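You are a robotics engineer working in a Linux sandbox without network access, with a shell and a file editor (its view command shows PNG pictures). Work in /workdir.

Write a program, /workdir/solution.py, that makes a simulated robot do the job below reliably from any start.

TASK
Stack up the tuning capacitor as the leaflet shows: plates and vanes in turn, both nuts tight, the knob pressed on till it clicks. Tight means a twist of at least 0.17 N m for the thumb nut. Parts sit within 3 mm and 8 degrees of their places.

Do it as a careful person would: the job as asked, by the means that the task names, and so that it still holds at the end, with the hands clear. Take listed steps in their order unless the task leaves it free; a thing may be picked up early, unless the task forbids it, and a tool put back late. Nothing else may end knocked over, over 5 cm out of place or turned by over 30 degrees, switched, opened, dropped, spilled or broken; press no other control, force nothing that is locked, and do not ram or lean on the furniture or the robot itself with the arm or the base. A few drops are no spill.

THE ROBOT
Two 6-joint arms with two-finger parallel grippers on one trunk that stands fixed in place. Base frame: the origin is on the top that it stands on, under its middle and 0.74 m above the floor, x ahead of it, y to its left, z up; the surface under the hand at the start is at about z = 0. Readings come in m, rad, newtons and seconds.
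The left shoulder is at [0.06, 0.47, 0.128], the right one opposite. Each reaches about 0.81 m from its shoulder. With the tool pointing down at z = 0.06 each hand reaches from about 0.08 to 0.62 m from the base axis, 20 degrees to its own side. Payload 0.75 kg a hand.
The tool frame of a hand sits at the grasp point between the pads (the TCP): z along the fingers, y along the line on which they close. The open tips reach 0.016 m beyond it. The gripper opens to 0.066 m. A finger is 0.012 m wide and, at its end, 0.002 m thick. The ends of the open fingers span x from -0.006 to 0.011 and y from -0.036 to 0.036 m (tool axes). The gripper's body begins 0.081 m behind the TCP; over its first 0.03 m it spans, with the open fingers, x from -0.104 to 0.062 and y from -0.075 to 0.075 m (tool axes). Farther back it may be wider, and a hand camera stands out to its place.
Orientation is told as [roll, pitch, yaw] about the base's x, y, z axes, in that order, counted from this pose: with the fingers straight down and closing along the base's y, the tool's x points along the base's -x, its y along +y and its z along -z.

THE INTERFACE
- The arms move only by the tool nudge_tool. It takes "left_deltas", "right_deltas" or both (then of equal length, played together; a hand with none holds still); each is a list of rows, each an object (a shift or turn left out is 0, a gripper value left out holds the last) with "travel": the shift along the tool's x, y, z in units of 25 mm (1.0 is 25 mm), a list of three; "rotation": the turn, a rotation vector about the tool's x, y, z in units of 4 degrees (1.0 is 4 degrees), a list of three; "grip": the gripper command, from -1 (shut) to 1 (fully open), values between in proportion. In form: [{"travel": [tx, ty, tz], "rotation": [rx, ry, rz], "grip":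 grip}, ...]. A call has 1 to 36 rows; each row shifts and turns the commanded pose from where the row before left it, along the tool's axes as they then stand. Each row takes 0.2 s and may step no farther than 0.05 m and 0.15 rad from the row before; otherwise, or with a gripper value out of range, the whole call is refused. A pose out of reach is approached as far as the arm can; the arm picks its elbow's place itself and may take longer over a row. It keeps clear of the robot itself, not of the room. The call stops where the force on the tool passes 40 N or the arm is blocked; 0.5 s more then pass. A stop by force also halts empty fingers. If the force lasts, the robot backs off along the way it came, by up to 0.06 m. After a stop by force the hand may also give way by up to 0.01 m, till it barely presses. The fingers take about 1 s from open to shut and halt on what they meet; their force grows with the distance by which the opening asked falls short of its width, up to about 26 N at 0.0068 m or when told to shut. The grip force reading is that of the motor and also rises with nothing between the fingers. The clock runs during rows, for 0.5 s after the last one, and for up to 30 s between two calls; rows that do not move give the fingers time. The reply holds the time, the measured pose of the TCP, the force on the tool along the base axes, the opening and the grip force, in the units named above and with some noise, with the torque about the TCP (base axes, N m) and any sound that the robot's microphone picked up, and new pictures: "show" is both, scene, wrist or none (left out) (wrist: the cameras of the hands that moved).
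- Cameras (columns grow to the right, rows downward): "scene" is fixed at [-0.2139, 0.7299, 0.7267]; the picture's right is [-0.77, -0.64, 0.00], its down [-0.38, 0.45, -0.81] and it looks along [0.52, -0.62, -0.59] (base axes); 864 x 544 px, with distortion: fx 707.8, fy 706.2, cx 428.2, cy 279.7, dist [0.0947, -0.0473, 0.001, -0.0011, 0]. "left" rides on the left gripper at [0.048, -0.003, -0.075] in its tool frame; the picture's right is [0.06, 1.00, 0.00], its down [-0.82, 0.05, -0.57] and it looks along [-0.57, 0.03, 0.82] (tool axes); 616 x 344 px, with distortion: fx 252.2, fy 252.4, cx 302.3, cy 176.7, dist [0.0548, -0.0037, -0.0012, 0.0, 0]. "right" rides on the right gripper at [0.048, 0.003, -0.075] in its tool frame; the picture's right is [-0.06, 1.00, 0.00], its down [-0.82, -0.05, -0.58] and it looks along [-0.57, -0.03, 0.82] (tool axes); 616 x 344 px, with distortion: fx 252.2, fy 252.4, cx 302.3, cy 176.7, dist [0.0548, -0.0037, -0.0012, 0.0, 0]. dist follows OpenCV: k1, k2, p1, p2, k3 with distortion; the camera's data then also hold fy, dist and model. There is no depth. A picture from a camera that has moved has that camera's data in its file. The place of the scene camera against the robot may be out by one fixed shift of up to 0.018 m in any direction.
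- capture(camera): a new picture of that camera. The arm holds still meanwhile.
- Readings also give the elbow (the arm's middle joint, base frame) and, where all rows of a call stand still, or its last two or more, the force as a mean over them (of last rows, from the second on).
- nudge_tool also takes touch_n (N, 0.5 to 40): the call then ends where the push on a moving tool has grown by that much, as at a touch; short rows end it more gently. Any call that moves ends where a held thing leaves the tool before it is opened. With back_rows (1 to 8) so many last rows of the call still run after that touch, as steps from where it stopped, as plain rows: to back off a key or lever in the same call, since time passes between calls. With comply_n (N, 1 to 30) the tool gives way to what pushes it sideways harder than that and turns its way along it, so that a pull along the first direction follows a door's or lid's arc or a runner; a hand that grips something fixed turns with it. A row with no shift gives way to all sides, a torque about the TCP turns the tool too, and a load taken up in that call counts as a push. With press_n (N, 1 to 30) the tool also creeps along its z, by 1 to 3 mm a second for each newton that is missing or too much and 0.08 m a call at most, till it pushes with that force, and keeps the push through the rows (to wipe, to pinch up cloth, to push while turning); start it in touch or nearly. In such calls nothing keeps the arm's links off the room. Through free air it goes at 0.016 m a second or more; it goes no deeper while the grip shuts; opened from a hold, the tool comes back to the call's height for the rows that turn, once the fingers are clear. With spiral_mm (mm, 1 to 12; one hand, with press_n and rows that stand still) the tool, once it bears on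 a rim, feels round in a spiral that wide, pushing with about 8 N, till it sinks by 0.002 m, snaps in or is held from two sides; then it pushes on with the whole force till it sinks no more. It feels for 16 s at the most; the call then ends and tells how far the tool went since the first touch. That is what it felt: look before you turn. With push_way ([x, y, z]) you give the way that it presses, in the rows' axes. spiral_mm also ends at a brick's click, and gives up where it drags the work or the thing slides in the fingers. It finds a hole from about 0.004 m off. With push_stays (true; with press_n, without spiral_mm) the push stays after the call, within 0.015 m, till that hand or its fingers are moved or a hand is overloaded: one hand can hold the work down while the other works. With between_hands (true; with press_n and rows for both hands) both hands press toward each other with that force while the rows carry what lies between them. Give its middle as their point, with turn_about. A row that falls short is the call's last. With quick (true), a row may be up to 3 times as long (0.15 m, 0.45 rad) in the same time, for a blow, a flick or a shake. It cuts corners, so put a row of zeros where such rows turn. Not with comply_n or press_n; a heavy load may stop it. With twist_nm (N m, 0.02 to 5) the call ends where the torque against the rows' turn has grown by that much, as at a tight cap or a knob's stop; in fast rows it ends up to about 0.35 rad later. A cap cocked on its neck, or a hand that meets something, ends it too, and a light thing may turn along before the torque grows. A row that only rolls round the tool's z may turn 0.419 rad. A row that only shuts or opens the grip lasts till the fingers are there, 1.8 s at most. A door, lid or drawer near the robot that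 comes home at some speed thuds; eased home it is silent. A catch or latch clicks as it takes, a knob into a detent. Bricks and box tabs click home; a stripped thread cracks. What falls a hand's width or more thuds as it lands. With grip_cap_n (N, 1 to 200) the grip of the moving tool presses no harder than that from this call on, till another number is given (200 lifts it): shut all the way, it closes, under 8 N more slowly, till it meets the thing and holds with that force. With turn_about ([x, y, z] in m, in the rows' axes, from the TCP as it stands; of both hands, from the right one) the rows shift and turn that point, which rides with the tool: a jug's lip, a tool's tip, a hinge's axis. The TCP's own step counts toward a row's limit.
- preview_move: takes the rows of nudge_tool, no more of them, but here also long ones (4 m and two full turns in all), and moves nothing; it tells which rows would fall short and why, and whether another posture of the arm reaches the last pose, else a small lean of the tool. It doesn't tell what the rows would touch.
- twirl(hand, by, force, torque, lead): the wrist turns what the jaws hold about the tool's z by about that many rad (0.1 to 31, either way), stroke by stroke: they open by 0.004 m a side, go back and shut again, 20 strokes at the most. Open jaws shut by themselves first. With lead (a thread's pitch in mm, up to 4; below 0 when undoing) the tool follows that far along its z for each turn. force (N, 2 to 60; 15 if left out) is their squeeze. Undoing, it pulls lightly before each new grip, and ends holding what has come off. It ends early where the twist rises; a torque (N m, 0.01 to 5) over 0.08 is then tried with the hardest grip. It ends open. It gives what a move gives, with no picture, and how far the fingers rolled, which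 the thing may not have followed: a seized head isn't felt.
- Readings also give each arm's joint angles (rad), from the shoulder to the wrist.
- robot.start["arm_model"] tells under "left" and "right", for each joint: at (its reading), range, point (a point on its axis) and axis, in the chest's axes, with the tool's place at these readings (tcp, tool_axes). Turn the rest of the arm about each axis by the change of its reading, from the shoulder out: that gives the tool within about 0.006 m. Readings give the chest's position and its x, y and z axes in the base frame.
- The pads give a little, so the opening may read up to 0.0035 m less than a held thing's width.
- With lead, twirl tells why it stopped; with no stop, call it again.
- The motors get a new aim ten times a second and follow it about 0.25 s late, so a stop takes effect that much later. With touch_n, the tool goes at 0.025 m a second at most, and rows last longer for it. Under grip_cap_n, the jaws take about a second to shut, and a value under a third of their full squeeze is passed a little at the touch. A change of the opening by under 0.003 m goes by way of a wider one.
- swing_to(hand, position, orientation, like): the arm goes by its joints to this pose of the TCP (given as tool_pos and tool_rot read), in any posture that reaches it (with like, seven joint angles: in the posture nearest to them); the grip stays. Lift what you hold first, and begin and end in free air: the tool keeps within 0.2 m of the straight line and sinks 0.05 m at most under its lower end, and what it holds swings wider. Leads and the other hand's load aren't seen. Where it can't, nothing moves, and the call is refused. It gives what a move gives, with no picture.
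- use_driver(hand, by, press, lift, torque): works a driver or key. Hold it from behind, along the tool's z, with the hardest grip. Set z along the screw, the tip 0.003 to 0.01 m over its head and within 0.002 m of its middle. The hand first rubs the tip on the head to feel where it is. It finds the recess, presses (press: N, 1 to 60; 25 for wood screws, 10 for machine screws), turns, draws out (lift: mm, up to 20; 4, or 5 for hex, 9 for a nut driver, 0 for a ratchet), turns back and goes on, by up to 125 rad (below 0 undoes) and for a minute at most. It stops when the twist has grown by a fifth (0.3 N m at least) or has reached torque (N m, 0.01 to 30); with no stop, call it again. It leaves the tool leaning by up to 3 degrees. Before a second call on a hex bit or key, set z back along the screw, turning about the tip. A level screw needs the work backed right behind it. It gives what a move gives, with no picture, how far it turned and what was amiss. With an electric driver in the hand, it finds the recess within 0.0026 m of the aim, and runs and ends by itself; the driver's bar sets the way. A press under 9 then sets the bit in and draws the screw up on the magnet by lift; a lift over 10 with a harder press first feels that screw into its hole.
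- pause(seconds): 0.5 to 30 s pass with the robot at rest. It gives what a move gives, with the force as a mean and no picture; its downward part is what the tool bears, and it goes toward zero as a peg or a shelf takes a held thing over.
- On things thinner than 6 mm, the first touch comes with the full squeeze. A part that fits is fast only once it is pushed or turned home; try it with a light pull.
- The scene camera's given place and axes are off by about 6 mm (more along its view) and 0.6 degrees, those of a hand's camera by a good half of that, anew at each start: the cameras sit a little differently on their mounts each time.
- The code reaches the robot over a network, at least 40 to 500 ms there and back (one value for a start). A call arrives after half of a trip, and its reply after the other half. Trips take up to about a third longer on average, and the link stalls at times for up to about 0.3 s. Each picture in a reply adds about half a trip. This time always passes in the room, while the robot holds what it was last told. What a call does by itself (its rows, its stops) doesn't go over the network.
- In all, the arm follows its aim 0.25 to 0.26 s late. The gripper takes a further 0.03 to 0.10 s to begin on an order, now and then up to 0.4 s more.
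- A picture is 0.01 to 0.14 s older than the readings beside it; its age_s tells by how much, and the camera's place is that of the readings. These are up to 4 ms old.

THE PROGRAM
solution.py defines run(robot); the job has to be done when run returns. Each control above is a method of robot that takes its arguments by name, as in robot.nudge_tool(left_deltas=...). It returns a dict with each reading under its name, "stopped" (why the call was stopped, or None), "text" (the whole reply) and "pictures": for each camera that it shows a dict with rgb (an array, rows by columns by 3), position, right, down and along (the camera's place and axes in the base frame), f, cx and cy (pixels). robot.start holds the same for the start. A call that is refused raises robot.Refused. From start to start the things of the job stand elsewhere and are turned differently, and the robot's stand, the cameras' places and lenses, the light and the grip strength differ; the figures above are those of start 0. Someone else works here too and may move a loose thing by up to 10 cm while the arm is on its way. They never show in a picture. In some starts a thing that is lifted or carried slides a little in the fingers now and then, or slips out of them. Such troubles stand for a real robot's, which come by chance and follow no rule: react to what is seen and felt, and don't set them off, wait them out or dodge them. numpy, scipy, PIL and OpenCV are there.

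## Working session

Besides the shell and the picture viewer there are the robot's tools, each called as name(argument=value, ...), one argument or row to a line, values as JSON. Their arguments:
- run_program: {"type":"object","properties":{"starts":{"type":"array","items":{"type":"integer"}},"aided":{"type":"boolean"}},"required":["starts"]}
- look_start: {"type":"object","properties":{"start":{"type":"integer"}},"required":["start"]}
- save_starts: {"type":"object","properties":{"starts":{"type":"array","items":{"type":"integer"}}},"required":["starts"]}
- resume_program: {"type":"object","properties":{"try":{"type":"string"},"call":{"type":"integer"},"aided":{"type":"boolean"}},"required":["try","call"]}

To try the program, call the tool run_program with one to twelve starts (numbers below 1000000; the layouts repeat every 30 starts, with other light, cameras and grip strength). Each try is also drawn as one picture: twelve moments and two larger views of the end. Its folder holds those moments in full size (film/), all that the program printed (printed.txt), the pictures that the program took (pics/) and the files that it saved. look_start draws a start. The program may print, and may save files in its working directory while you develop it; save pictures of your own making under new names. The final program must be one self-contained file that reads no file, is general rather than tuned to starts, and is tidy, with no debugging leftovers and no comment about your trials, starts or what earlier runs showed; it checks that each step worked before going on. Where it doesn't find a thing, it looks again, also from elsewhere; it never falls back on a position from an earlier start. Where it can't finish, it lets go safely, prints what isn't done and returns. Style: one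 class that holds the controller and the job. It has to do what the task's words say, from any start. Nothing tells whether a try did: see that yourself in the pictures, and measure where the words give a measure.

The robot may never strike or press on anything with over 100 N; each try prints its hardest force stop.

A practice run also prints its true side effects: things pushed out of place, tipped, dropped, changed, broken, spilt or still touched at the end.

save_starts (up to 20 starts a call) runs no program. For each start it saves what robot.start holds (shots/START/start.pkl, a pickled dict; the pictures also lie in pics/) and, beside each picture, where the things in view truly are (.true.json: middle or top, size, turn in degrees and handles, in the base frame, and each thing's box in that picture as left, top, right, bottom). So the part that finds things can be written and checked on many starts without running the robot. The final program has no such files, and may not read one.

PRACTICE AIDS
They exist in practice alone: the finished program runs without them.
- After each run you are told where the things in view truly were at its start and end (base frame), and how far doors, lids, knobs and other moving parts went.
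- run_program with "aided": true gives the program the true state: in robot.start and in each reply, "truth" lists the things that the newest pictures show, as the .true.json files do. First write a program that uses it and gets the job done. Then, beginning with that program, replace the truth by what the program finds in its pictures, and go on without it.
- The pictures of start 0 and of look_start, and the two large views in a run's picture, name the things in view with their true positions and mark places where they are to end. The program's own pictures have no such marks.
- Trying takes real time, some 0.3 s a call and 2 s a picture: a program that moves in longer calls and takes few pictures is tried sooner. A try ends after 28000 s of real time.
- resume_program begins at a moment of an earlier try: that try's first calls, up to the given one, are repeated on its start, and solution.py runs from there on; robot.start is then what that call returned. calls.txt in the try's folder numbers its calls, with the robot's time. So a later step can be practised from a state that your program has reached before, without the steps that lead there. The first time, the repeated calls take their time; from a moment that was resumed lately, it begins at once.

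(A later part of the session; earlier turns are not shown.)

```bash
cd /workdir && cat src/o_hand.py src/p_mount.py
```

```text
    # ------------------------------------------------------------ picking up

    def mounting(self, arm, step, held, width):
        """The best turn of a part that sits at held in the hand for going on at step; None if there is none."""
        kind, best = step.kind, None
        for angle in np.arange(12) * np.pi / 6 if kind.round else (0,):
            seated = self.base @ step.seat @ pose(rot_z(angle)) @ inv(held)
            lean = np.arccos(np.clip(-seated[2, 2], -1, 1))
            tips = apply(inv(self.base @ step.seat) @ seated, fingertips(width))
            off_axis = norm(held[:2, 3] + held[:2, 2] * kind.middle[2])
            if (lean > kind.most_lean or tips[:, 2].min() < -0.007 or tips[:, 2].mean() > kind.shallowest
                    or ((kind is NUT or kind is KNOB) and off_axis > 0.004)):
                return None
            poses = [shift(z=z) @ seated for z in np.linspace(0, step.mouth + 0.012 - step.seat[2, 3], 4)]
            readings = [readings_for(arm, T) for T in poses]
            if any(q is None for q in readings) or (kind is NUT and self.astride(arm, step, 0.012) is None):
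                continue
            pins = apply(self.base, PINS)
            gap = min(hand_gap(T, width + extra, pins) for T in poses for extra in (0, 0.008))
            room = min(self.clearance(arm, q, width + 0.01, with_base=False) for q in readings[::3])
            if gap > 0.001 and room > 0.005:
                q = readings[-1]
                cost = 300 * max(0, 0.005 - gap) + 0.1 * abs(q[5]) + 3 * max(0, 0.75 - q[2]) + 3 * max(0, abs(q[5]) - 2.7)
                if best is None or cost < best.cost:
                    best = Record(cost=cost, angle=angle)
        return best

    def grasp_options(self, part):
        """All grips of a part, each with the leans that the hand may take, cheapest first."""
        kind, options = part.kind, []
        for grip in kind.grips:
            upright = part.T @ grip.T
            contact = np.array([0.003 * (not kind.round), 0, grip.contact])
            slope = -np.arcsin(np.clip(upright[2, 1], -1, 1))
            for level, pitch in itertools.product((0, 0.5, 1) if abs(slope) > 0.06 else (0,), PITCHES):
                T = turned_about(upright, contact, turn((-level * slope, 0, 0)) @ rot_y(pitch))
                lean = np.arccos(np.clip(-T[2, 2], -1, 1))
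                opening = min(OPEN, grip.width + (0.014 if kind.round else 0.012))
                sunk = max(0.0, lowest_point(part) - apply(T, fingertips(opening))[:, 2].min())
                cost = 3 * abs(pitch) + 2 * abs(level * slope) + 1.5 * lean + 250 * sunk + grip.cost
                if lean < 1.1:
                    cost += sum(2.5 * likeness(T, failed) for failed in part.tried)
                    options.append(Record(T=T, grip=grip, width=grip.width, opening=opening, cost=cost))
        return sorted(options, key=lambda option: option.cost)

    def plan_grasp(self, part, step, arms):
        """The best grasp of a part; with a step, one that lets the part go on there directly is preferred."""
        others = [apply(p.T, p.kind.points[::3]) for p in self.parts
                  if p is not part and norm(p.T[:3, 3] - part.T[:3, 3]) < 0.2]
        others = np.vstack([apply(self.base, PINS), apply(self.base, BASE.points), *others])
        best = None
        for option in self.grasp_options(part):
            if best is not None and option.cost > best.total:
                break
            for arm in arms:
                ends = [readings_for(arm, option.T @ shift(z=z)) for z in (0.004, -0.035)]
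                if any(q is None for q in ends):
                    continue
                room = min(self.clearance(arm, q, option.opening, with_base=False) for q in ends)
                gap = min(hand_gap(option.T @ shift(z=z), option.opening, others) for z in (0, -0.02))
                if room < 0.002:
                    continue
                q = ends[1]
                total = (option.cost + 60 * max(0, 0.02 - room) + 300 * max(0, 0.008 - room) + 400 * max(0, 0.004 - gap) + 0.1 * abs(q[5])
                         + 3 * max(0, 0.75 - q[2]) + 0.15 * norm(q - arm.q) + self.landing_cost(part, option))
                if step is not None and (best is None or total < best.total):
                    mounting = self.mounting(arm, step, inv(option.T) @ part.T, option.width)
                    total += 4 if mounting is None else mounting.cost
                if best is None or total < best.total:
                    best = Record(**vars(option), arm=arm, total=total)
        if best: self.say('grasp', best.arm.hand, [g is best.grip for g in part.kind.grips].index(True), round(best.cost, 2), round(best.total, 2), np.arccos(-best.T[2, 2]) / DEG)  #dbg
        return best

    def landing_cost(self, part, option):
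        """Grows with the share of the fingertips that would come down on something that lies on the mat."""
        tips = apply(option.T, np.vstack([fingertips(option.opening + extra) for extra in (-0.004, 0.004, 0.01)]))
        if part.view is None or option.grip.on_part or lowest_point(part) > 0.005:
            return 0.0
        return np.mean((mat_at(part.view, tips * (1, 1, 0)) < 0) * np.interp(tips[:, 2], (0.006, 0.008, 0.011), (5, 2, 0)))

    def approach(self, plan):
        """The pose, backed off along the fingers, from which the hand goes in."""
        for back in (0.075, 0.055):
            q = readings_for(plan.arm, plan.T @ shift(z=-back))
            if q is not None and self.clearance(plan.arm, q, plan.opening) > 0.005:
                return plan.T @ shift(z=-back)
        return plan.T @ shift(z=-0.035)

    def pick(self, part, step=None):
        """Looks at a part from close by and picks it up; gives the arm that holds it, or None."""
        plan = self.plan_grasp(part, step, self.arms)
        for look in range(4):
            if plan is None:
                self.lose(part)
                return None
            before = plan
            self.make_way(plan.arm)
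            view = self.look(plan.arm, readings_for(plan.arm, self.approach(plan)), grip=OPEN)
            if not self.sight_part(view, part):
                self.lose(part)
                return None
            plan = self.plan_grasp(part, step, self.arms if look < 2 else [plan.arm])
            if plan is not None and plan.arm is before.arm and norm(turn_of(inv(before.T) @ plan.T)) < 0.3:
                if self.grasp(part, plan):
                    return plan.arm
                break
        part.failures += 1
        return None

    def grasp(self, part, plan):
        """Goes in from the approach, shuts the fingers and lifts; tells whether the part came along."""
        arm, kind = plan.arm, part.kind
        held = inv(plan.T) @ part.T
        part.tried.append(plan.T)
        if not self.can_follow(arm, [readings_for(arm, plan.T @ shift(z=z)) for z in (-0.035, 0.004)]):
            self.say('cannot follow')  #dbg
            return False
        self.slide(arm, true_tool(arm, arm.q), plan.T @ shift(z=-0.03), grip=plan.opening, still=2, show='wrist')
        before = apply(part.T, kind.middle)
        if not self.sight_part(self.wrist_view(arm, self.reply), part) and not kind.round:
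            self.retreat(arm, self.approach(plan))
            self.lose(part)
            return False
        moved = apply(part.T, kind.middle) - before
        goal = shift(*moved) @ plan.T
        above = goal @ shift(z=-0.022)
        q = readings_for(arm, above)
        if norm(moved) > 0.008 or q is None or not self.settle(arm, q, np.array([(0, 0, TIP)]), kind.aim_within):
            self.retreat(arm, self.approach(plan))
            return False
        softness = min(1.0, (norm(goal[:2, 3] - arm.shoulder[:2]) / 0.45) ** 2)
        self.descend(arm, above, goal @ shift(z=kind.press * softness))
        T = true_tool(arm, arm.q)
        self.say('at grasp', moved * 1e3, twist_of(inv(goal) @ T) * 1e3, self.reply[arm.hand + '_force'])  #dbg
        self.set_grip(arm, 0)
        self.say('shut', arm.width, plan.width)  #dbg
        if abs(arm.width - plan.width + 0.0008) < (0.003 if kind.round else 0.005):
            arm.load = Record(kind=kind, part=part, T=held, width=arm.width)
            self.parts = [other for other in self.parts if other is not part]
        else:
            self.set_grip(arm, plan.opening)
        self.retreat(arm, self.approach(plan), show='none' if arm.load is None else 'wrist', still=2)
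        return arm.load is not None and self.check_load(arm, 0.004) is not None

    def descend(self, arm, start, end, step=0.005, **options):
        """Goes on from a settled pose along a line, keeping the aim's offset so that no joint stirs needlessly."""
        count = int(np.ceil(norm(end[:3, 3] - start[:3, 3]) / step + 1e-9))
        first = readings_for(arm, start)
        readings = [readings_for(arm, between(start, end, share)) for share in np.arange(1, count + 1) / count]
        aims = [arm.aim + q - first - 2 * LAG * np.clip((first - q) / 0.006, 0, 1) for q in readings if q is not None]
        return self.send(arm, aims, **options)

    def check_load(self, arm, doubt):
        """Measures the carried part anew and gives the view; if it cannot be made out, it is put down."""
        view = self.wrist_view(arm, self.reply) if arm.hand in (self.reply.get('pictures') or ()) else self.look(arm)
        if arm.width < arm.load.width - 0.014 or arm.width < 0.008:
            self.give_up_load(arm)
        if self.inspect_load(view, doubt) or self.inspect_load(view, 0.01):
            return view
        self.rise(arm, 0.13 if beyond_base(true_tool(arm, arm.q)[None, :3, 3], self.base) < 0.05 else 0)
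        self.put_down(arm)
        return None

    def give_up_load(self, arm):
        """Takes note that the carried part has left the hand, and breaks off what was being done with it."""
        load, arm.load = arm.load, None
        self.lose(new_part(load.kind, shift(*true_tool(arm, arm.q)[:2, 3])))
        self.set_grip(arm, load.width + 0.012)
        self.rise(arm, SHAFT_TOP + 0.028)
        raise Dropped(f'the {load.kind.name} left the {arm.hand} hand')

    def lose(self, part):
        self.say('LOST', part.kind.name, part.T[:3, 3])  #dbg
        self.parts = [other for other in self.parts if other is not part]
        self.lost.append(part)

    # ------------------------------------------------------------ putting down

    def free_spots(self, arm, radius, keep_off, taker):
        """Places on the bare mat with room for a thing of this radius, the handiest for arm and taker first."""
        room = cv2.distanceTransform(self.mat.astype(np.uint8), cv2.DIST_L2, 3)[::5, ::5].ravel() * CELL
        spots = GRID[::5, ::5].reshape(-1, 3)
        for part in self.parts:
            room = np.minimum(room, np.linalg.norm(spots - apply(part.T, part.kind.middle), axis=1) - part.kind.radius)
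        for centre in (self.base[:3, 3], *keep_off):
            room = np.minimum(room, np.linalg.norm(spots - centre, axis=1) - 0.11)
        cost = (np.linalg.norm(spots - true_tool(arm, arm.q)[:3, 3] * (1, 1, 0), axis=1)
                + sum(weight * np.maximum(0, np.abs(np.hypot(*(spots - one.shoulder)[:, :2].T) - 0.38) - 0.13)
                      for one, weight in ((arm, 3), (taker, 8)))
                + 15 * np.maximum(0, radius + 0.022 - room) + 3 * np.maximum(0, 0.09 - self.beyond_room(spots + 0.05 * UP)))
        return spots[np.argsort(cost)[:150]]

    def plan_put_down(self, arm, keep_off, taker):
        """The tool's pose that sets the carried part on the mat as level as the hand's bulk allows."""
        load = arm.load
        level = inv(load.T)[:3, :3]
        lean = turn_of(align(level[:, 2], -UP))
        for most in (0.6, 0.45, 0.3, 0.0):
            rot = turn(unit(lean) * max(0.0, norm(lean) - most)) @ level
            lowest = min(lowest_point(Record(kind=load.kind, T=pose(rot) @ load.T)), (fingertips(load.width) @ rot[2]).min())
            middle = rot @ apply(load.T, load.kind.middle) * (1, 1, 0)
            for spot in self.free_spots(arm, load.kind.radius, keep_off, taker)[::3 if most else 1]:
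                found = []
                for heading in np.arange(12) * np.pi / 6:
                    T = flat(*spot[:2], heading) @ pose(rot, -middle - lowest * UP)
                    ends = [readings_for(arm, shift(z=z) @ T) for z in (-0.003, 0.05)]
                    if all(q is not None and self.clearance(arm, q) > 0.004 for q in ends):
                        found.append((norm(ends[1] - arm.q), T))
                if found:
                    return min(found, key=lambda item: item[0])[1]
        return None

    def put_down(self, arm, keep_off=(), taker=None):
        """Sets the carried part flat on a free piece of the mat, to be gripped anew from there."""
        load, T = arm.load, self.plan_put_down(arm, keep_off, taker or arm)
        self.say('put down', load.kind.name, T is not None and T[:3, 3])  #dbg
        if T is None:
            raise Unfinished(f'there is no place to put the {load.kind.name} down')
        if self.travel(arm, readings_for(arm, shift(z=0.05) @ T), still=0):
            self.slide(arm, shift(z=0.05) @ T, shift(z=-0.002) @ T, step=0.007)
        T = true_tool(arm, arm.q)
        arm.load = None
        self.set_grip(arm, load.width + 0.014)
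        self.slide(arm, T, shift(z=0.06) @ T, still=0)
        rests = T @ load.T
        self.parts.append(new_part(load.kind, flat(*rests[:2, 3], yaw_of(rests))))
        self.parts[-1].failures = load.part.failures + 0.3

    # ------------------------------------------------------------ putting parts on

    def thread(self, arm, step):
        """Gets the carried part started on its pins and gives its seat as this arm sees it; else puts it down."""
        load, kind = arm.load, step.kind
        rise, angle = step.mouth - step.seat[2, 3], None

        def tool_at(height):
            return seat @ shift(z=rise + height) @ inv(load.T)

        for attempt in range(7):
            mounting = self.mounting(arm, step, load.T, load.width)
            if mounting is None:
                break
            if attempt == 0:
                angle = mounting.angle
                seat = self.base @ step.seat @ pose(rot_z(angle))
                high = readings_for(arm, tool_at(0.03))
                self.travel(arm, readings_for(arm, tool_at(0.012)) - (0, 0.035, 0, 0, 0, 0) if high is None else high, still=0)
            self.retreat(arm, tool_at(0.011), still=2, show='wrist')
            view = self.check_load(arm, 0.002)
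            if view is None:
                return None
            base = self.base_below(view)
            if base is None and not self.base_fresh:
                self.put_down(arm, [apply(self.base, corner) for corner in itertools.product((-0.08, 0.08), (-0.08, 0.08), [0])])
                self.find_base_again()
                return None
            seat = (self.base if base is None else base) @ step.seat @ pose(rot_z(angle))
            aside = shift(*(0.0009 * (attempt > 1) * rot_z(2.4 * attempt)[:, 0]))
            q = readings_for(arm, aside @ tool_at(0))
            if q is None:
                break
            dip = np.array([0, 1 / norm(tool_at(0)[:2, 3] - arm.shoulder[:2]), 0, 0, 0, 0])
            self.settle(arm, q - 0.006 * dip, apply(load.T, kind.holes), kind.aim_within / 2)
            before = load.T
            self.say('over', self.offsets(arm, seat @ shift(z=rise)))  #dbg
            self.send(arm, [arm.aim + kind.plunge * dip], stride=0.003, still=2, show='wrist')
            if self.check_load(arm, 0.002) is None:
                return None
            holes = apply(inv(seat @ shift(z=rise)) @ true_tool(arm, arm.q) @ load.T, kind.holes)
            tipped = norm(np.cross(before[:3, 2], load.T[:3, 2]))
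            self.say('plunged', self.offsets(arm, seat @ shift(z=rise)), tipped, self.reply[arm.hand + '_force'])  #dbg
            if holes[:, 2].max() < -kind.started and tipped < 0.06 + 0.06 * kind.round:
                return seat
            self.send(arm, [arm.aim - (kind.plunge + 0.018) * dip], stride=0.005, still=0)
        self.put_down(arm, taker=self.nearest_arm(step, arm))
        return None

    def nearest_arm(self, step, preferred):
        """The preferred arm if the seat of this step is well within its reach, else the nearer one."""
        def distance(arm):
            return np.linalg.norm(apply(self.base @ step.seat, step.kind.holes * 0.75)[:, :2] - arm.shoulder[:2], axis=1).min()

        return preferred if distance(preferred) < 0.55 else min(self.arms, key=distance)

    def offsets(self, arm, T):  #dbg
        return (apply(inv(T) @ true_tool(arm, arm.q) @ arm.load.T, arm.load.kind.holes) - arm.load.kind.holes).ravel() * 1e3  #dbg

    def lower(self, arm, step, seat):
        """Lets a started part down to its seat, in stages; where it catches, it is eased up and turned a little."""
        def height():
            return apply(inv(seat) @ true_tool(arm, arm.q) @ arm.load.T, step.kind.holes)[:, 2].mean()

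        def go(a, b, yaw, **options):
            return self.slide(arm, *(seat @ flat(0, 0, yaw, z) @ inv(arm.load.T) for z in (a, b)), step=0.006, **options)

        goals = [-0.002]
        if step.kind is VANE and step.seat[2, 3] < SQUARE_TOP - 0.015 and height() > SQUARE_TOP - step.seat[2, 3] - 0.005:
            goals.insert(0, SQUARE_TOP - 0.011 - step.seat[2, 3])
        for goal in goals:
            for yaw in np.array([0, 0, 0.06, -0.06, 0.12, -0.12]) * (step.kind is VANE):
                go(height(), goal, yaw)
                self.say('lowered', goal, self.offsets(arm, seat), self.reply[arm.hand + '_force'])  #dbg
                if height() < max(goal, 0) + 0.0065 or step.kind is KNOB:
                    break
                go(height(), height() + 0.006, yaw, still=2)
                self.inspect_load(self.look(arm), 0.002)
        if step.kind is KNOB and not self.clicked():
            self.send(arm, [], still=8, press_n=11)

    def widest_opening(self, T, width):
        pins = apply(self.base, PINS)
        return width + max((0.016, 0.012, 0.009), key=lambda more: min(hand_gap(T, width + more, pins), 0.002) + more / 10)

    def release(self, arm):
        """Opens as wide as the pins allow and draws the hand up."""
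        load, arm.load = arm.load, None
        if not arm.aim_known:
            self.swing(arm, arm.q)
        self.set_grip(arm, self.widest_opening(true_tool(arm, arm.q), load.width))
        self.rise(arm, SHAFT_TOP + 0.028, still=0)

    def on_pins(self, view, step):
        """The fit of a step's part on its pins, relative to its seat; None if nothing like it is there."""
        base, kind = self.base_below(view), step.kind
        seat = inv(view.T) @ (self.base if base is None else base) @ step.seat
        heights = np.arange(0, step.mouth + 0.004 - step.seat[2, 3], 0.003)
        fits = [fit_shape(view, kind.shape, seat @ shift(z=z), (0.0006, 0.0006, 0.003, 0.04, 0.04, 0.05), (3, 2, 1.5)) for z in heights]
        if kind is VANE:
            fits += [fit_shape(view, kind.shape, seat @ flat(0, 0, yaw, z), (0.0006, 0.0006, 0.003, 0.04, 0.04, 0.1))
                     for yaw in (-0.3, -0.15, 0.15, 0.3) for z in heights[np.abs(heights + step.seat[2, 3] - SQUARE_TOP) < 0.006]]
        fit = max(fits, key=lambda fit: fit.score)
        self.say('SEAT', kind.name, fit.score, fit.count, twist_of(inv(seat) @ fit.T) * 1e3, colour_merit(view, kind, view.T @ fit.T), [round(f.score, 2) for f in fits])  #dbg
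        if fit.score < 0.45 or fit.count < 20 or colour_merit(view, kind, view.T @ fit.T) < -0.55:
            return None
        T = inv(seat) @ fit.T
        home = apply(T, kind.holes)[:, 2].max() < 0.0028 and tilt_of(T) < 0.11 and (kind.round or abs(yaw_of(T)) < 0.11)
        return Record(T=T, score=fit.score, home=home)

    def check_seat(self, arm, step):
        """How a step's part sits on its pins: as the hand over it sees it, and from other sides if that is unclear."""
        seen = [self.on_pins(self.look(arm, grip=OPEN), step)]
        if seen[0] is None or seen[0].score < 0.6 or not seen[0].home:
            seen += [self.on_pins(view, step) for view in self.look_around(apply(self.base, step.seat[:3, 3]), 0.19, 2)]
        return max((fit for fit in seen if fit is not None and fit.score > 0.53), key=lambda fit: fit.score, default=None)

    def reseat(self, arm, step, held, seen):
        """Takes hold again of a part that hangs on its pins, in the grip that it came in, and lowers it anew."""
        goal = self.base @ step.seat @ seen.T @ inv(held.T)
        above = shift(z=SHAFT_TOP + 0.028 + TIP - goal[2, 3]) @ goal
        if readings_for(arm, goal) is None or readings_for(arm, above) is None:
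            return
        self.make_way(arm)
        self.travel(arm, readings_for(arm, above), grip=self.widest_opening(goal, held.width))
        self.slide(arm, above, goal, step=0.007)
        self.set_grip(arm, 0)
        arm.load = held
        if abs(arm.width - held.width) < 0.004 and self.inspect_load(self.look(arm), 0.004):
            self.lower(arm, step, self.base @ step.seat @ pose(rot_z(yaw_of(seen.T) * step.kind.round)))
        self.release(arm)

    # ------------------------------------------------------------ the nuts and the knob

    def astride(self, arm, step, height, heading=None, seat=None):
        """Readings with the hand upright over a step's seat and its tips at height; heading counts from the base's x."""
        seat = self.base @ step.seat if seat is None else seat
        poses = [seat @ pose(rot_z(a) @ DOWN, (0, 0, height + TIP)) @ shift(x=-0.002 * (heading is not None))
                 for a in (np.arange(6) if heading is None else (heading, heading + np.pi))]
        readings = [q for q in (readings_for(arm, T) for T in poses) if q is not None]
        return min(readings, key=lambda q: abs(q[5]) - 20 * min(self.clearance(arm, q, 0.034, None, False), 0.02), default=None)

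    def run_down(self, arm, step, seat, turns):
        """Spins a nut down its post in long strokes, till it has had its turns or stiffens; tells whether it is there."""
        q = self.astride(arm, step, 0.005, seat=seat)
        low, high = (max(a for a in np.arange(0, 2.76, 0.25)
                         if all(self.clearance(arm, np.r_[q[:5], side * b], 0.034, None, False) > 0.005 for b in np.arange(0.25, a + 0.1, 0.25)))
                     for side in (-1, 1))
        done = 0.0
        for stroke in range(int(3 + 7 * turns / max(low + high, 1))):
            off = (inv(seat) @ true_tool(arm, arm.q))[:3, 3] - (0, 0, 0.005 + TIP)
            if norm(off) > 0.0025 or not arm.aim_known:
                self.set_grip(arm, 0.034)
                if not arm.aim_known:
                    self.swing(arm, arm.q)
                self.move(arm, [np.r_[q[:5], arm.q[5]]], stride=0.004)
            self.roll(arm, -low, 0.034)
            free = self.roll(arm, high, 0, twist_nm=0.16, **self.dbg_show)
            done += (arm.q[5] + low) / (2 * np.pi)
            self.say('stroke', done, off * 1e3, arm.width, self.reply[arm.hand + '_wrist_torque'], self.reply[arm.hand + '_grasp_force'], self.nut_truth(step))  #dbg
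            if arm.width < 0.02:
                return False
            if done > turns or (not free and done > turns - 1.2):
                break
        return True

    def twist_tight(self, arm, step, seat):
        """Twists a seated nut on in short strokes, the fingertips bearing on the end plate; tells whether it got tight."""
        q = self.astride(arm, step, 0.004, 0.7, seat)
        for stroke in range(5):
            self.set_grip(arm, 0.031)
            self.swing(arm, arm.q)
            self.move(arm, [np.r_[q[:5], arm.q[5]] - (0, 0.008, 0, 0, 0, 0), q - (0, 0.008, 0, 0, 0, 0), q], stride=0.03)
            self.send(arm, [], still=8, press_n=6)
            free = self.roll(arm, arm.aim[5] + 1.0, 0, step=0.12, twist_nm=0.27, press_n=6, **self.dbg_show)
            self.say('twist', free, arm.q[5] - q[5], (inv(true_tool(arm, arm.q)) @ seat)[:3, 3] * 1e3, arm.width, self.reply[arm.hand + '_wrist_torque'], self.nut_truth(step))  #dbg
            if not free and 'torque' in self.reply['stopped']:
                return True
        return False

    def tighten(self, arm, step, seat, turns=6.3):
        """Screws down the nut that the hand is at, and lets go of it; tells whether it took the full twist."""
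        arm.load = None
        tight = self.run_down(arm, step, seat, turns) and self.twist_tight(arm, step, seat)
        self.set_grip(arm, 0.036)
        self.rise(arm, SHAFT_TOP + 0.028, still=0)
        return tight

    def clicked(self):
        return max(self.sounds.rfind('snap'), self.sounds.rfind('click')) > self.sounds.rfind('pop')

    def press_knob(self, arm, step):
        """Pushes the knob on with the shut fingers, harder each time, till it clicks."""
        above, onto = (self.astride(arm, step, height, 0.0) for height in (0.05, 0.03))
        if above is None or onto is None:
            return
        self.make_way(arm)
        self.travel(arm, above, grip=0.008)
        self.move(arm, [onto], stride=0.006)
        for force in (10, 18, 28):
            self.send(arm, [], still=10, press_n=force)
            if self.clicked():
                break
        self.rise(arm, SHAFT_TOP + 0.03, still=0)
```

```bash
cd /workdir && cat src/q_base.py src/r_parts.py src/s_job.py exp/dbg.py exp/full.py
```

```text
    # ------------------------------------------------------------ finding the base and drawing it within reach

    def open_table(self, above):
        """The cells of a view from above that show the table, with none of the tall things before it."""
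        coarse, eye = above.grid[1::3, 1::3], above.view.T[:3, 3]
        cells, gaps = coarse.reshape(-1, 3), []
        for height in (0.0, 0.03, 0.06, 0.1, 0.15, 0.2):
            points = cells + (eye - cells) * min(1.0, height / eye[2])
            gaps += [self.beyond_room(points, False) - 0.04 * height]
            gaps += [beyond_column(points, arm.shoulder, 0.1, 0.03) for arm in self.arms]
        free = (np.min(gaps, 0) > 0) & (cells[:, 0] > 0.02) & (cells[:, 1] < self.table_edge)
        free = cv2.resize(free.reshape(coarse.shape[:2]).astype(np.uint8), above.clear.shape[::-1])
        return free * above.clear > 0

    def find_base(self, views):
        """Searches these views for the base and marks its place; tells whether it was found."""
        places = []
        for view in views:
            above = from_above(view, 0.02)
            if above is not None:
                above.allowed = self.open_table(above)
                places += likely_places(above, BASE, 3)
        best = Record(score=0.55, T=None)
        for place in sorted(places, key=lambda place: -place.merit)[:24]:
            view = place.view
            guesses = [inv(view.T) @ place.T @ flat(0, 0, yaw + about, z)
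                       for yaw in (-0.05, 0, 0.05) for about in (0, np.pi) for z in (-0.025, -0.008, 0.008, 0.025)]
            fit = best_fit(view, stacked_shape(self.stack), guesses, 14, [0.015] * 3 + [0.08] * 3, keep=6)
            if fit is not None and fit.count > 120 and fit.score > best.score:
                best = Record(score=fit.score, T=view.T @ fit.T)
            if best.score > 0.8:
                break
        self.say('found base', best.score, best.T is not None and twist_of(best.T))  #dbg
        if best.T is not None:
            self.mark_base(best.T)
        return best.T is not None

    def mark_base(self, T):
        self.base = flat(*T[:2, 3], yaw_of(T))
        self.marks.append(self.base)

    def clear_map(self):
        """Counts the places as mat that only the base or loose parts cover, for those will not stay there."""
        covered = np.zeros(self.mat.shape, np.uint8)
        bodies = [apply(part.T, part.kind.points) for part in self.parts if lowest_point(part) < 0.005]
        for body in (apply(self.base, BASE.points), *bodies):
            cells = np.rint((body - GRID[0, 0])[:, 1::-1] / CELL).astype(np.int32)
            cv2.fillConvexPoly(covered, cv2.convexHull(cells), 1)
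        self.mat |= cv2.dilate(covered, np.ones((7, 7))) > 0

    def handovers(self, T):
        """How many parts would have to change hands with the base at T; a pin that no arm reaches counts for far more."""
        def ease(x, y):
            point = apply(T, (x * MM, y * MM, 0))
            return np.array([np.clip((0.565 - norm(point[:2] - arm.shoulder[:2])) / 0.025, 0, 1) for arm in self.arms])

        posts, shaft = [ease(side * POST_X, POST_Y) for side in (-1, 1)], ease(0, SHAFT_Y)
        across = np.maximum(ease(-36, POST_Y), ease(36, POST_Y))
        count = 12 * sum(1 - pin.max() for pin in (*posts, shaft))
        count += 60 * max(0.0, 0.16 - np.linalg.norm(apply(T, PINS)[:, :2], axis=1).min())
        for part in self.parts:
            distances = np.array([norm(part.T[:2, 3] - arm.shoulder[:2]) for arm in self.arms])
            eases = np.mean(posts, 0) if part.kind is NUT else across if len(part.kind.holes) > 1 else shaft
            count += 1 - eases[distances <= max(0.56, distances.min())].max()
        return count

    def plan_shift(self):
        """The best way to draw the base over the mat, with the parts that lie in that way; None if it can stay."""
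        back = inv(self.base)
        outlines = [apply(back @ part.T, part.kind.points) for part in self.parts]
        things = apply(back, GRID[~self.mat])
        things = things[np.linalg.norm(things, axis=1) < 0.4]
        best = Record(cost=self.handovers(self.base) - 1.2, way=None)
        for x, y in itertools.product(np.arange(0.16, 0.37, 0.01), np.arange(-0.14, 0.145, 0.01)):
            way = np.array([x, y, 0]) - self.base[:3, 3] * (1, 1, 0)
            cost = self.handovers(shift(*way) @ self.base) + 5 * norm(way)
            if cost < best.cost:
                local = back[:3, :3] @ way
                blocking = [part for part, points in zip(self.parts, outlines)
                            if (swept(points, local, 0.008) & (points[:, :2] @ local[:2] > 0)).any()]
                cost += 1.2 * len(blocking) + 0.04 * swept(things, local, 0).sum() + 0.01 * swept(things, local, 0.008).sum()
                if cost < best.cost:
                    best = Record(cost=cost, way=way, blocking=blocking)
        self.say('shift', self.handovers(self.base), best.cost, best.way, best.way is not None and [p.kind.name for p in best.blocking])  #dbg
        return None if best.way is None else best

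    def plan_pull(self, way):
        """A grip low on the square shaft that can draw the base along way, if possible with the flats of the fingers."""
        posts, options = apply(self.base, PINS[:32]), []
        for arm, quarter, askew, pitch in itertools.product(self.arms, range(4), (0, -0.3, 0.3), np.arange(-4, 5) * 0.14):
            T = (self.base @ flat(0, SHAFT_Y * MM, quarter * np.pi / 2 + askew, 0.04) @ pose(DOWN @ rot_y(pitch))
                 @ shift(-0.003, 0, 0.008 - TIP))
            path = [readings_for(arm, shift(*step) @ T) for step in (0.08 * UP, 0 * way, way / 2, way, way + 0.08 * UP)]
            if any(q is None for q in path) or np.abs(np.diff(path, axis=0)).max() > 1:
                continue
            room = min(self.clearance(arm, q, 0.026, with_base=False) for q in path)
            gap = min(hand_gap(shift(z=z) @ T, 0.026, posts) for z in (0, 0.03))
            if room > 0.01 and gap > 0.002:
                cost = (2 * abs(pitch) + 1.5 * abs(askew) + 3 * abs(unit(way) @ T[:3, 0]) ** 2 + 3 * max(0, 0.75 - path[0][2])
                        + 0.1 * abs(path[0][5]) + 20 * max(0, 0.03 - room))
                options.append(Record(arm=arm, T=T, cost=cost))
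        return min(options, key=lambda option: option.cost, default=None)

    def pull_base(self, way):
        """Takes the base by its shaft and draws it along way, easing its weight and pulling harder while it lags."""
        plan = self.plan_pull(way)
        if plan is None:
            return False
        arm, above = plan.arm, shift(z=0.08) @ plan.T
        self.say('pull', arm.hand, plan.cost, np.arccos(-plan.T[2, 2]) / DEG, unit(way) @ plan.T[:3, :3])  #dbg
        self.make_way(arm)
        self.travel(arm, readings_for(arm, above), grip=0.026)
        if self.slide(arm, above, plan.T) and self.set_grip(arm, 0) and arm.width > 0.004:
            start = true_tool(arm, arm.q)
            held, force, done = inv(start) @ self.base, 8 * unit(way) + 6 * UP, 0.0
            for _ in range(12 + int(norm(way) / 0.01)):
                goal = shift(*min(done + 0.018, norm(way)) * unit(way)) @ plan.T
                q = readings_for(arm, goal)
                if q is None or arm.width < 0.004 or done > norm(way) - 0.005:
                    break
                self.send(arm, [q + DROOP * (force_torques(q, force) - weight_torques(q))], stride=0.015, still=0)
                moved = (true_tool(arm, arm.q) - start)[:3, 3]
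                self.say('  ', force, moved * 1e3, (q - arm.q) * 1e3, self.reply[arm.hand + '_force'], arm.width)  #dbg
                force[:2] += 170 * (goal - plan.T)[:2, 3] - 170 * moved[:2]
                force[:2] *= min(1.0, 18 / norm(force[:2]))
                done = moved @ unit(way)
            self.swing(arm, arm.q)
            self.base = true_tool(arm, arm.q) @ held
        self.set_grip(arm, 0.026)
        self.retreat(arm, shift(z=0.08) @ true_tool(arm, arm.q))
        return True

    def bring_base_in_reach(self):
        """Draws the base to where both arms reach its pins, after taking loose parts out of the way."""
        pulls = 0
        for _ in range(14):
            plan = self.plan_shift()
            if plan is None or pulls == 3:
                return
            blocking = [part for part in plan.blocking if part.failures < 3]
            if blocking:
                self.set_aside(blocking[0], plan.way)
            elif self.pull_base(plan.way):
                pulls += 1
                self.find_base_again()
            else:
                return

    def set_aside(self, part, way):
        """Takes a part out of the base's way."""
        try:
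            arm = self.pick(part)
            if arm is not None:
                self.put_down(arm, [self.base[:3, 3] + share * way for share in (0.5, 1)] + [np.array([0.25, 0, 0])])
        except Dropped:
            pass
        if self.missing(part.kind) > 0:
            self.search(part.kind)

    # ------------------------------------------------------------ finding the loose parts

    def unclaimed(self, above):
        """The cells of a view from above in which neither the capacitor nor a known part shows."""
        bodies = [apply(part.T, part.kind.points) for part in self.parts]
        bodies += [apply(self.base, BASE.points[BASE.points[:, 2] < 0.03])]
        bodies += [apply(self.base @ step.seat, step.kind.points) for step in self.stack]
        taken = cv2.dilate(np.max([silhouette(above.view, body) for body in bodies], 0), np.ones((4, 4)))
        return shows(Record(clear=1 - taken), project(above.view, apply(inv(above.view.T), above.grid)))

    def missing(self, kind):
        """How many parts of a kind are still wanted, and neither known to lie somewhere nor in a hand."""
        wanted = sum(step.kind is kind for step in assembly_steps()[len(self.stack):])
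        return wanted - sum(thing is not None and thing.kind is kind for thing in self.parts + [arm.load for arm in self.arms])

    def find_parts(self, views, least):
        """Searches these views for the parts that are missing, the big kinds first."""
        aboves = [above for above in map(from_above, views) if above is not None]
        tables = [self.open_table(above) for above in aboves]
        for kind in (END_PLATE, PLATE, VANE, KNOB, NUT, COLLAR):
            missing, places, found = self.missing(kind), [], []
            for above, table in zip(aboves, tables) if missing > 0 else ():
                above.allowed = table & self.unclaimed(above)
                places += likely_places(above, kind, 4)
            for place in sorted(places, key=lambda place: -place.merit)[:12 + 6 * missing]:
                if sum(part.score > 0.8 for part in found) >= missing:
                    break
                if not any(overlap(part, new_part(kind, place.T)) for part in found if part.score > 0.7 or kind.round):
                    found.append(self.spot(place, kind, aboves))
            for part in found:
                part.score -= 0.08 * sum(other.kind is kind and overlap(part, other) for other in self.lost)
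            for part in sorted(found, key=lambda part: -part.score):
                if part.score > least and self.missing(kind) > 0 and not any(overlap(part, other) for other in self.parts):
                    self.parts.append(part)
            self.log += found  #dbg
            self.say('found', kind.name, len(places), [(round(p.score, 2), apply(p.T, kind.middle)) for p in self.parts if p.kind is kind])  #dbg

    def spot(self, place, kind, aboves):
        """The part at a likely place, scored by shape and colour; a small one is judged in several views."""
        def judged(view, T):
            fit = self.locate(view, kind, T, 0.01, True)
            if fit is None or abs(apply(fit.T, kind.middle)[2] - 0.012) > 0.035:
                return new_part(kind, T, 0.3)
            return new_part(kind, fit.T, fit.score + colour_merit(view, kind, fit.T))

        turns = [np.eye(4)] + [turned_about(np.eye(4), kind.middle, rot_z(np.pi))] * (len(kind.holes) > 1)
        part = max((judged(place.view, place.T @ about) for about in turns), key=lambda part: part.score)
        if kind.round and part.score > 0.4:
            middle = apply(place.T, kind.middle)
            others = [above.view for above in aboves if above.view is not place.view and open_at(above, middle, kind.radius)]
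            others = [judged(view, place.T) for view in sorted(others, key=lambda view: norm(view.T[:3, 3] - middle))[:2]]
            score = (sum(other.score for other in (part, *others)) + 0.2) / (1.3 + len(others))
            part = max((part, *others), key=lambda part: part.score)
            part.score = score
        return part

    # ------------------------------------------------------------ the job

    def get_bearings(self):
        """Finds the base, learns from it how both arms truly stand, and then finds the loose parts."""
        for turned in (0.0, 0.4, -0.4):
            self.robot.tag = 'survey'  #dbg
            views = self.survey(turned)
            self.robot.tag = 'calib'  #dbg
            self.map_table(views)
            if self.find_base(views) and all(self.calibrate(arm, 4, 0.025) for arm in self.arms[::-1]):
                self.map_table(views)
                self.find_parts(views, 0.5)
                self.clear_map()
                self.robot.tag = 'shift'  #dbg
                return
        raise Unfinished('the base was not found')

    def find_base_again(self):
        """Measures the base anew: near where it should be, or else wherever it turns up on the table."""
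        self.mark_base(self.base)
        arms = sorted(self.arms, key=lambda arm: norm(true_tool(arm, arm.q)[:3, 3] - self.base[:3, 3]))
        for turned in (None, 0.0, 0.4, -0.4):
            if (turned is None or self.find_base(self.survey(turned))) and all(self.calibrate(arm, 3, 0.02) for arm in arms):
                self.base_fresh = True
                return
        raise Unfinished('the base was lost from sight')

    def search(self, kind):
        """Looks for a missing part, first round about where it was last, then all over the table in several ways."""
        missing = self.missing(kind)
        last = [apply(part.T, kind.middle) * (1, 1, 0) for part in self.lost if part.kind is kind][-1:]
        rounds = [lambda: self.look_around(last[0], 0.3, 3)] * len(last)
        rounds += [lambda: self.survey(0.15), lambda: self.survey(-0.35, 0.24), lambda: self.survey(0.6, 0.24)]
        for index, pictures in enumerate(rounds):
            self.find_parts(pictures(), 0.62 - 0.06 * index)
            if self.missing(kind) < missing:
                return True
        return False

    def choose(self, step):
        """The loose part that is handiest for a step."""
        def cost(part):
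            plan = self.plan_grasp(part, step, self.arms)
            return (20 if plan is None else plan.total) + 2 * part.failures - part.score

        if not any(part.kind is step.kind for part in self.parts) and not self.search(step.kind):
            raise Unfinished(f'no {step.kind.name} was found')
        parts = [part for part in self.parts if part.kind is step.kind]
        return parts[0] if len(parts) == 1 else min(parts, key=cost)

    def finish(self, arm, step, held, tight):
        """Sees to it that a part that was let go on its pins is home; tells whether it is, or None if it is not on them."""
        for attempt in range(4):
            seen = self.check_seat(arm, step)
            if seen is None:
                return None
            if seen.home and (tight or step.kind is not NUT) and (self.clicked() or step.kind is not KNOB):
                return True
            if attempt == 3:
                break
            if step.kind is KNOB:
                self.press_knob(arm, step)
            elif step.kind is NUT:
                self.make_way(arm)
                self.travel(arm, self.astride(arm, step, 0.045) if self.astride(arm, step, 0.045) is not None else arm.q, grip=0.036)
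                tight = self.tighten(arm, step, self.base @ step.seat, min(6.3, max(0.0, seen.T[2, 3] / MM + 0.5)))
            else:
                self.reseat(arm, step, held, seen)
        return False

    def put_on(self, step):
        """Fetches a part and puts it in its place; tells whether it is home there."""
        for attempt in range(12):
            self.say('=====', len(self.stack), step.kind.name, attempt)  #dbg
            arm, held, tight = None, None, False
            try:
                arm = self.pick(self.choose(step), step)
                held = arm and arm.load
                seat = arm and self.thread(arm, step)
                if seat is None:
                    continue
                if step.kind is NUT:
                    tight = self.tighten(arm, step, seat)
                else:
                    self.lower(arm, step, seat)
                    self.release(arm)
            except Dropped:
                if arm is None or norm(self.lost[-1].T[:2, 3] - self.base[:2, 3]) > 0.1:
                    continue
            home = self.finish(arm, step, held, tight)
            if home is None:
                self.lose(new_part(step.kind, shift(*self.base[:2, 3])))
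                if self.search(step.kind):
                    continue
                home = self.finish(arm, step, held, tight)
            if home is None:
                break
            return home
        raise Unfinished(f'the {step.kind.name} could not be put on')

    def let_go(self):
        """Sets down what the hands still hold, and takes them clear."""
        for arm in self.arms:
            try:
                if arm.load is not None:
                    self.rise(arm, SHAFT_TOP + 0.028)
                    self.put_down(arm)
            except (Unfinished, Dropped, self.robot.Refused):
                arm.load = None
            self.set_grip(arm, min(OPEN, arm.width + 0.012))
            self.rise(arm, SHAFT_TOP + 0.028)
            self.park(arm)

    def run(self):
        steps, faults = assembly_steps(), []
        try:
            self.get_bearings()
            self.bring_base_in_reach()
            for step in steps:
                self.robot.tag = f'step{len(self.stack)}'  #dbg
                if not self.put_on(step):
                    faults.append(f'the {step.kind.name} (part {len(self.stack) + 1}) is on, but not surely home')
                self.stack.append(step)
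                self.base_fresh = False
                self.stack_truth()  #dbg
        except (Unfinished, self.robot.Refused) as trouble:
            faults.append(f'{trouble}; still to go on: ' + ', '.join(step.kind.name for step in steps[len(self.stack):]))
        self.let_go()
        print('Not done: ' + '; '.join(faults) if faults else 'The capacitor is stacked, both nuts are tight and the knob has clicked.')


import pickle, time
class Spy:
    def __init__(s,r): s.r=r;s.start=r.start;s.Refused=r.Refused;s.log=[dict(r.start,tag='start')];s.tag='';s.extra={};s.txt=open('trace.txt','w');s.t0=time.time();s.np=0;s.truth={};s.job=None
    def __getattr__(s,n):
        def f(**k):
            r=getattr(s.r,n)(**k);e=dict(r,tag=s.tag,call=n,args={a:b for a,b in k.items() if 'deltas' not in a},**s.extra)
            if e.get('pictures'): e['pictures']={c:{k:v for k,v in p.items() if k!='rgb'} for c,p in e['pictures'].items()};s.np+=1
            if getattr(s,'job',None): e['state']=dict(errors={a.hand:a.errors for a in s.job.arms},base=s.job.base,load={a.hand:a.load and (a.load.kind.name,a.load.T) for a in s.job.arms})
            s.log.append(e)
            for k in r:
                if 'sound' in k or 'hear' in k: s.say('SOUND',k,r[k])
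            if n not in('nudge_tool','swing_to','capture','preview_move'): s.say('TEXT',' | '.join(l for l in r['text'].split('\n') if not l.startswith(('left_','right_','chest'))))
            for t in r.get('truth') or []: s.truth[(t['name'],tuple(t['centre']))]=t
            return r
        return f
    def say(s,*a):
        def fm(x):
            if isinstance(x,(tuple,list)): return '('+' '.join(map(fm,x))+')'
            if isinstance(x,np.ndarray): return '['+' '.join((f'{v:.1f}' if np.abs(x).max()>.99 else f'{v:.4f}') for v in x.ravel())+']'
            if isinstance(x,float): return f'{x:.4f}' if abs(x)<.1 else f'{x:.2f}'
            return str(x)
        s.txt.write(f'{len(s.log)-1} {s.log[-1].get("t",0):.0f}s '+' '.join(map(fm,a))+'\n');s.txt.flush()
    def save(s):
        s.say('real time',time.time()-s.t0,'cpu',time.process_time(),'pictures',s.np)
        s.log[0]['pictures']={c:{} for c in s.log[0].get('pictures',{})}
        pickle.dump(s.log,open('log.pkl','wb'))
np.set_printoptions(linewidth=200,suppress=True,precision=4)
CapacitorJob.say=lambda self,*a: self.robot.say(*a)
KINDS={'notched plate':PLATE,'brass vane':VANE,'ceramic end plate':END_PLATE,'red collar':COLLAR,'thumb nut':NUT,'fluted black knob':KNOB}
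def true_parts(T):
    out=[]
    for t in T:
        if t['name'] in KINDS:
            k=KINDS[t['name']];R=rot_z(t['yaw']*DEG);m=k.middle*[1,1,0]+[0,0,t['size'][2]/2]
            p=new_part(k,pose(R,t['centre']-R@m));p.tilt=t['tilt']
            if not any(o.kind is k and norm(o.T[:3,3]-p.T[:3,3])<.01 for o in out): out.append(p)
    return out

def resumed(robot,folder,call):
    L=pickle.load(open('/workdir/runs/'+folder+'/log.pkl','rb'));st=L[call]['state'];n=int(folder.split('start')[1])
    first=dict(L[0]);first['pictures']={}
    import json,glob
    for h in('left','right'):
        f=sorted(glob.glob(f'/workdir/runs/{folder}/pics/000_{h}.json'))[0];p=json.load(open(f));p['rgb']=cv2.imread(f[:-4]+'png')[...,::-1].copy();first['pictures'][h]=p
    spy=Spy(robot);spy.start=first;j=CapacitorJob(spy);spy.job=j;j.note(robot.start);j.base=st['base'];j.marks=[j.base];j.leaflet=flat(.6,0,0)
    for a in j.arms:
        a.errors=st['errors'][a.hand];a.aim=a.q;l=st['load'][a.hand]
        if l:
            k=[k for k in KINDS.values() if k.name==l[0]][0];a.load=Record(kind=k,T=l[1],width=a.width,part=new_part(k,np.eye(4)))
    return spy,j
def near_truth(j,names,r=.07):
    return [(t['name'][:7],np.array(t['centre'])*1e3,t['yaw'],t['tilt']) for t in j.robot.log[-1].get('truth',[]) if t['name'] in names and norm(np.subtract(t['centre'][:2],j.base[:2,3]))<r]
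def nut_truth(j,step):
    p=apply(j.base,step.seat[:3,3]);return [(t['centre'][2],t['yaw'],t['tilt']) for t in j.reply.get('truth') or [] if t['name']=='thumb nut' and norm(t['centre'][:2]-p[:2])<.02]
def stack_truth(j):
    j.say('TRUTH',sorted(near_truth(j,KINDS),key=lambda t:t[1][2])[-2:])
CapacitorJob.nut_truth=nut_truth;CapacitorJob.stack_truth=stack_truth;CapacitorJob.dbg_show={'show':'wrist'}
def run(robot):
    import traceback
    spy=Spy(robot);j=CapacitorJob(spy);spy.job=j
    try: j.run()
    except Exception: j.say(traceback.format_exc());print(traceback.format_exc())
    finally: spy.save()
```

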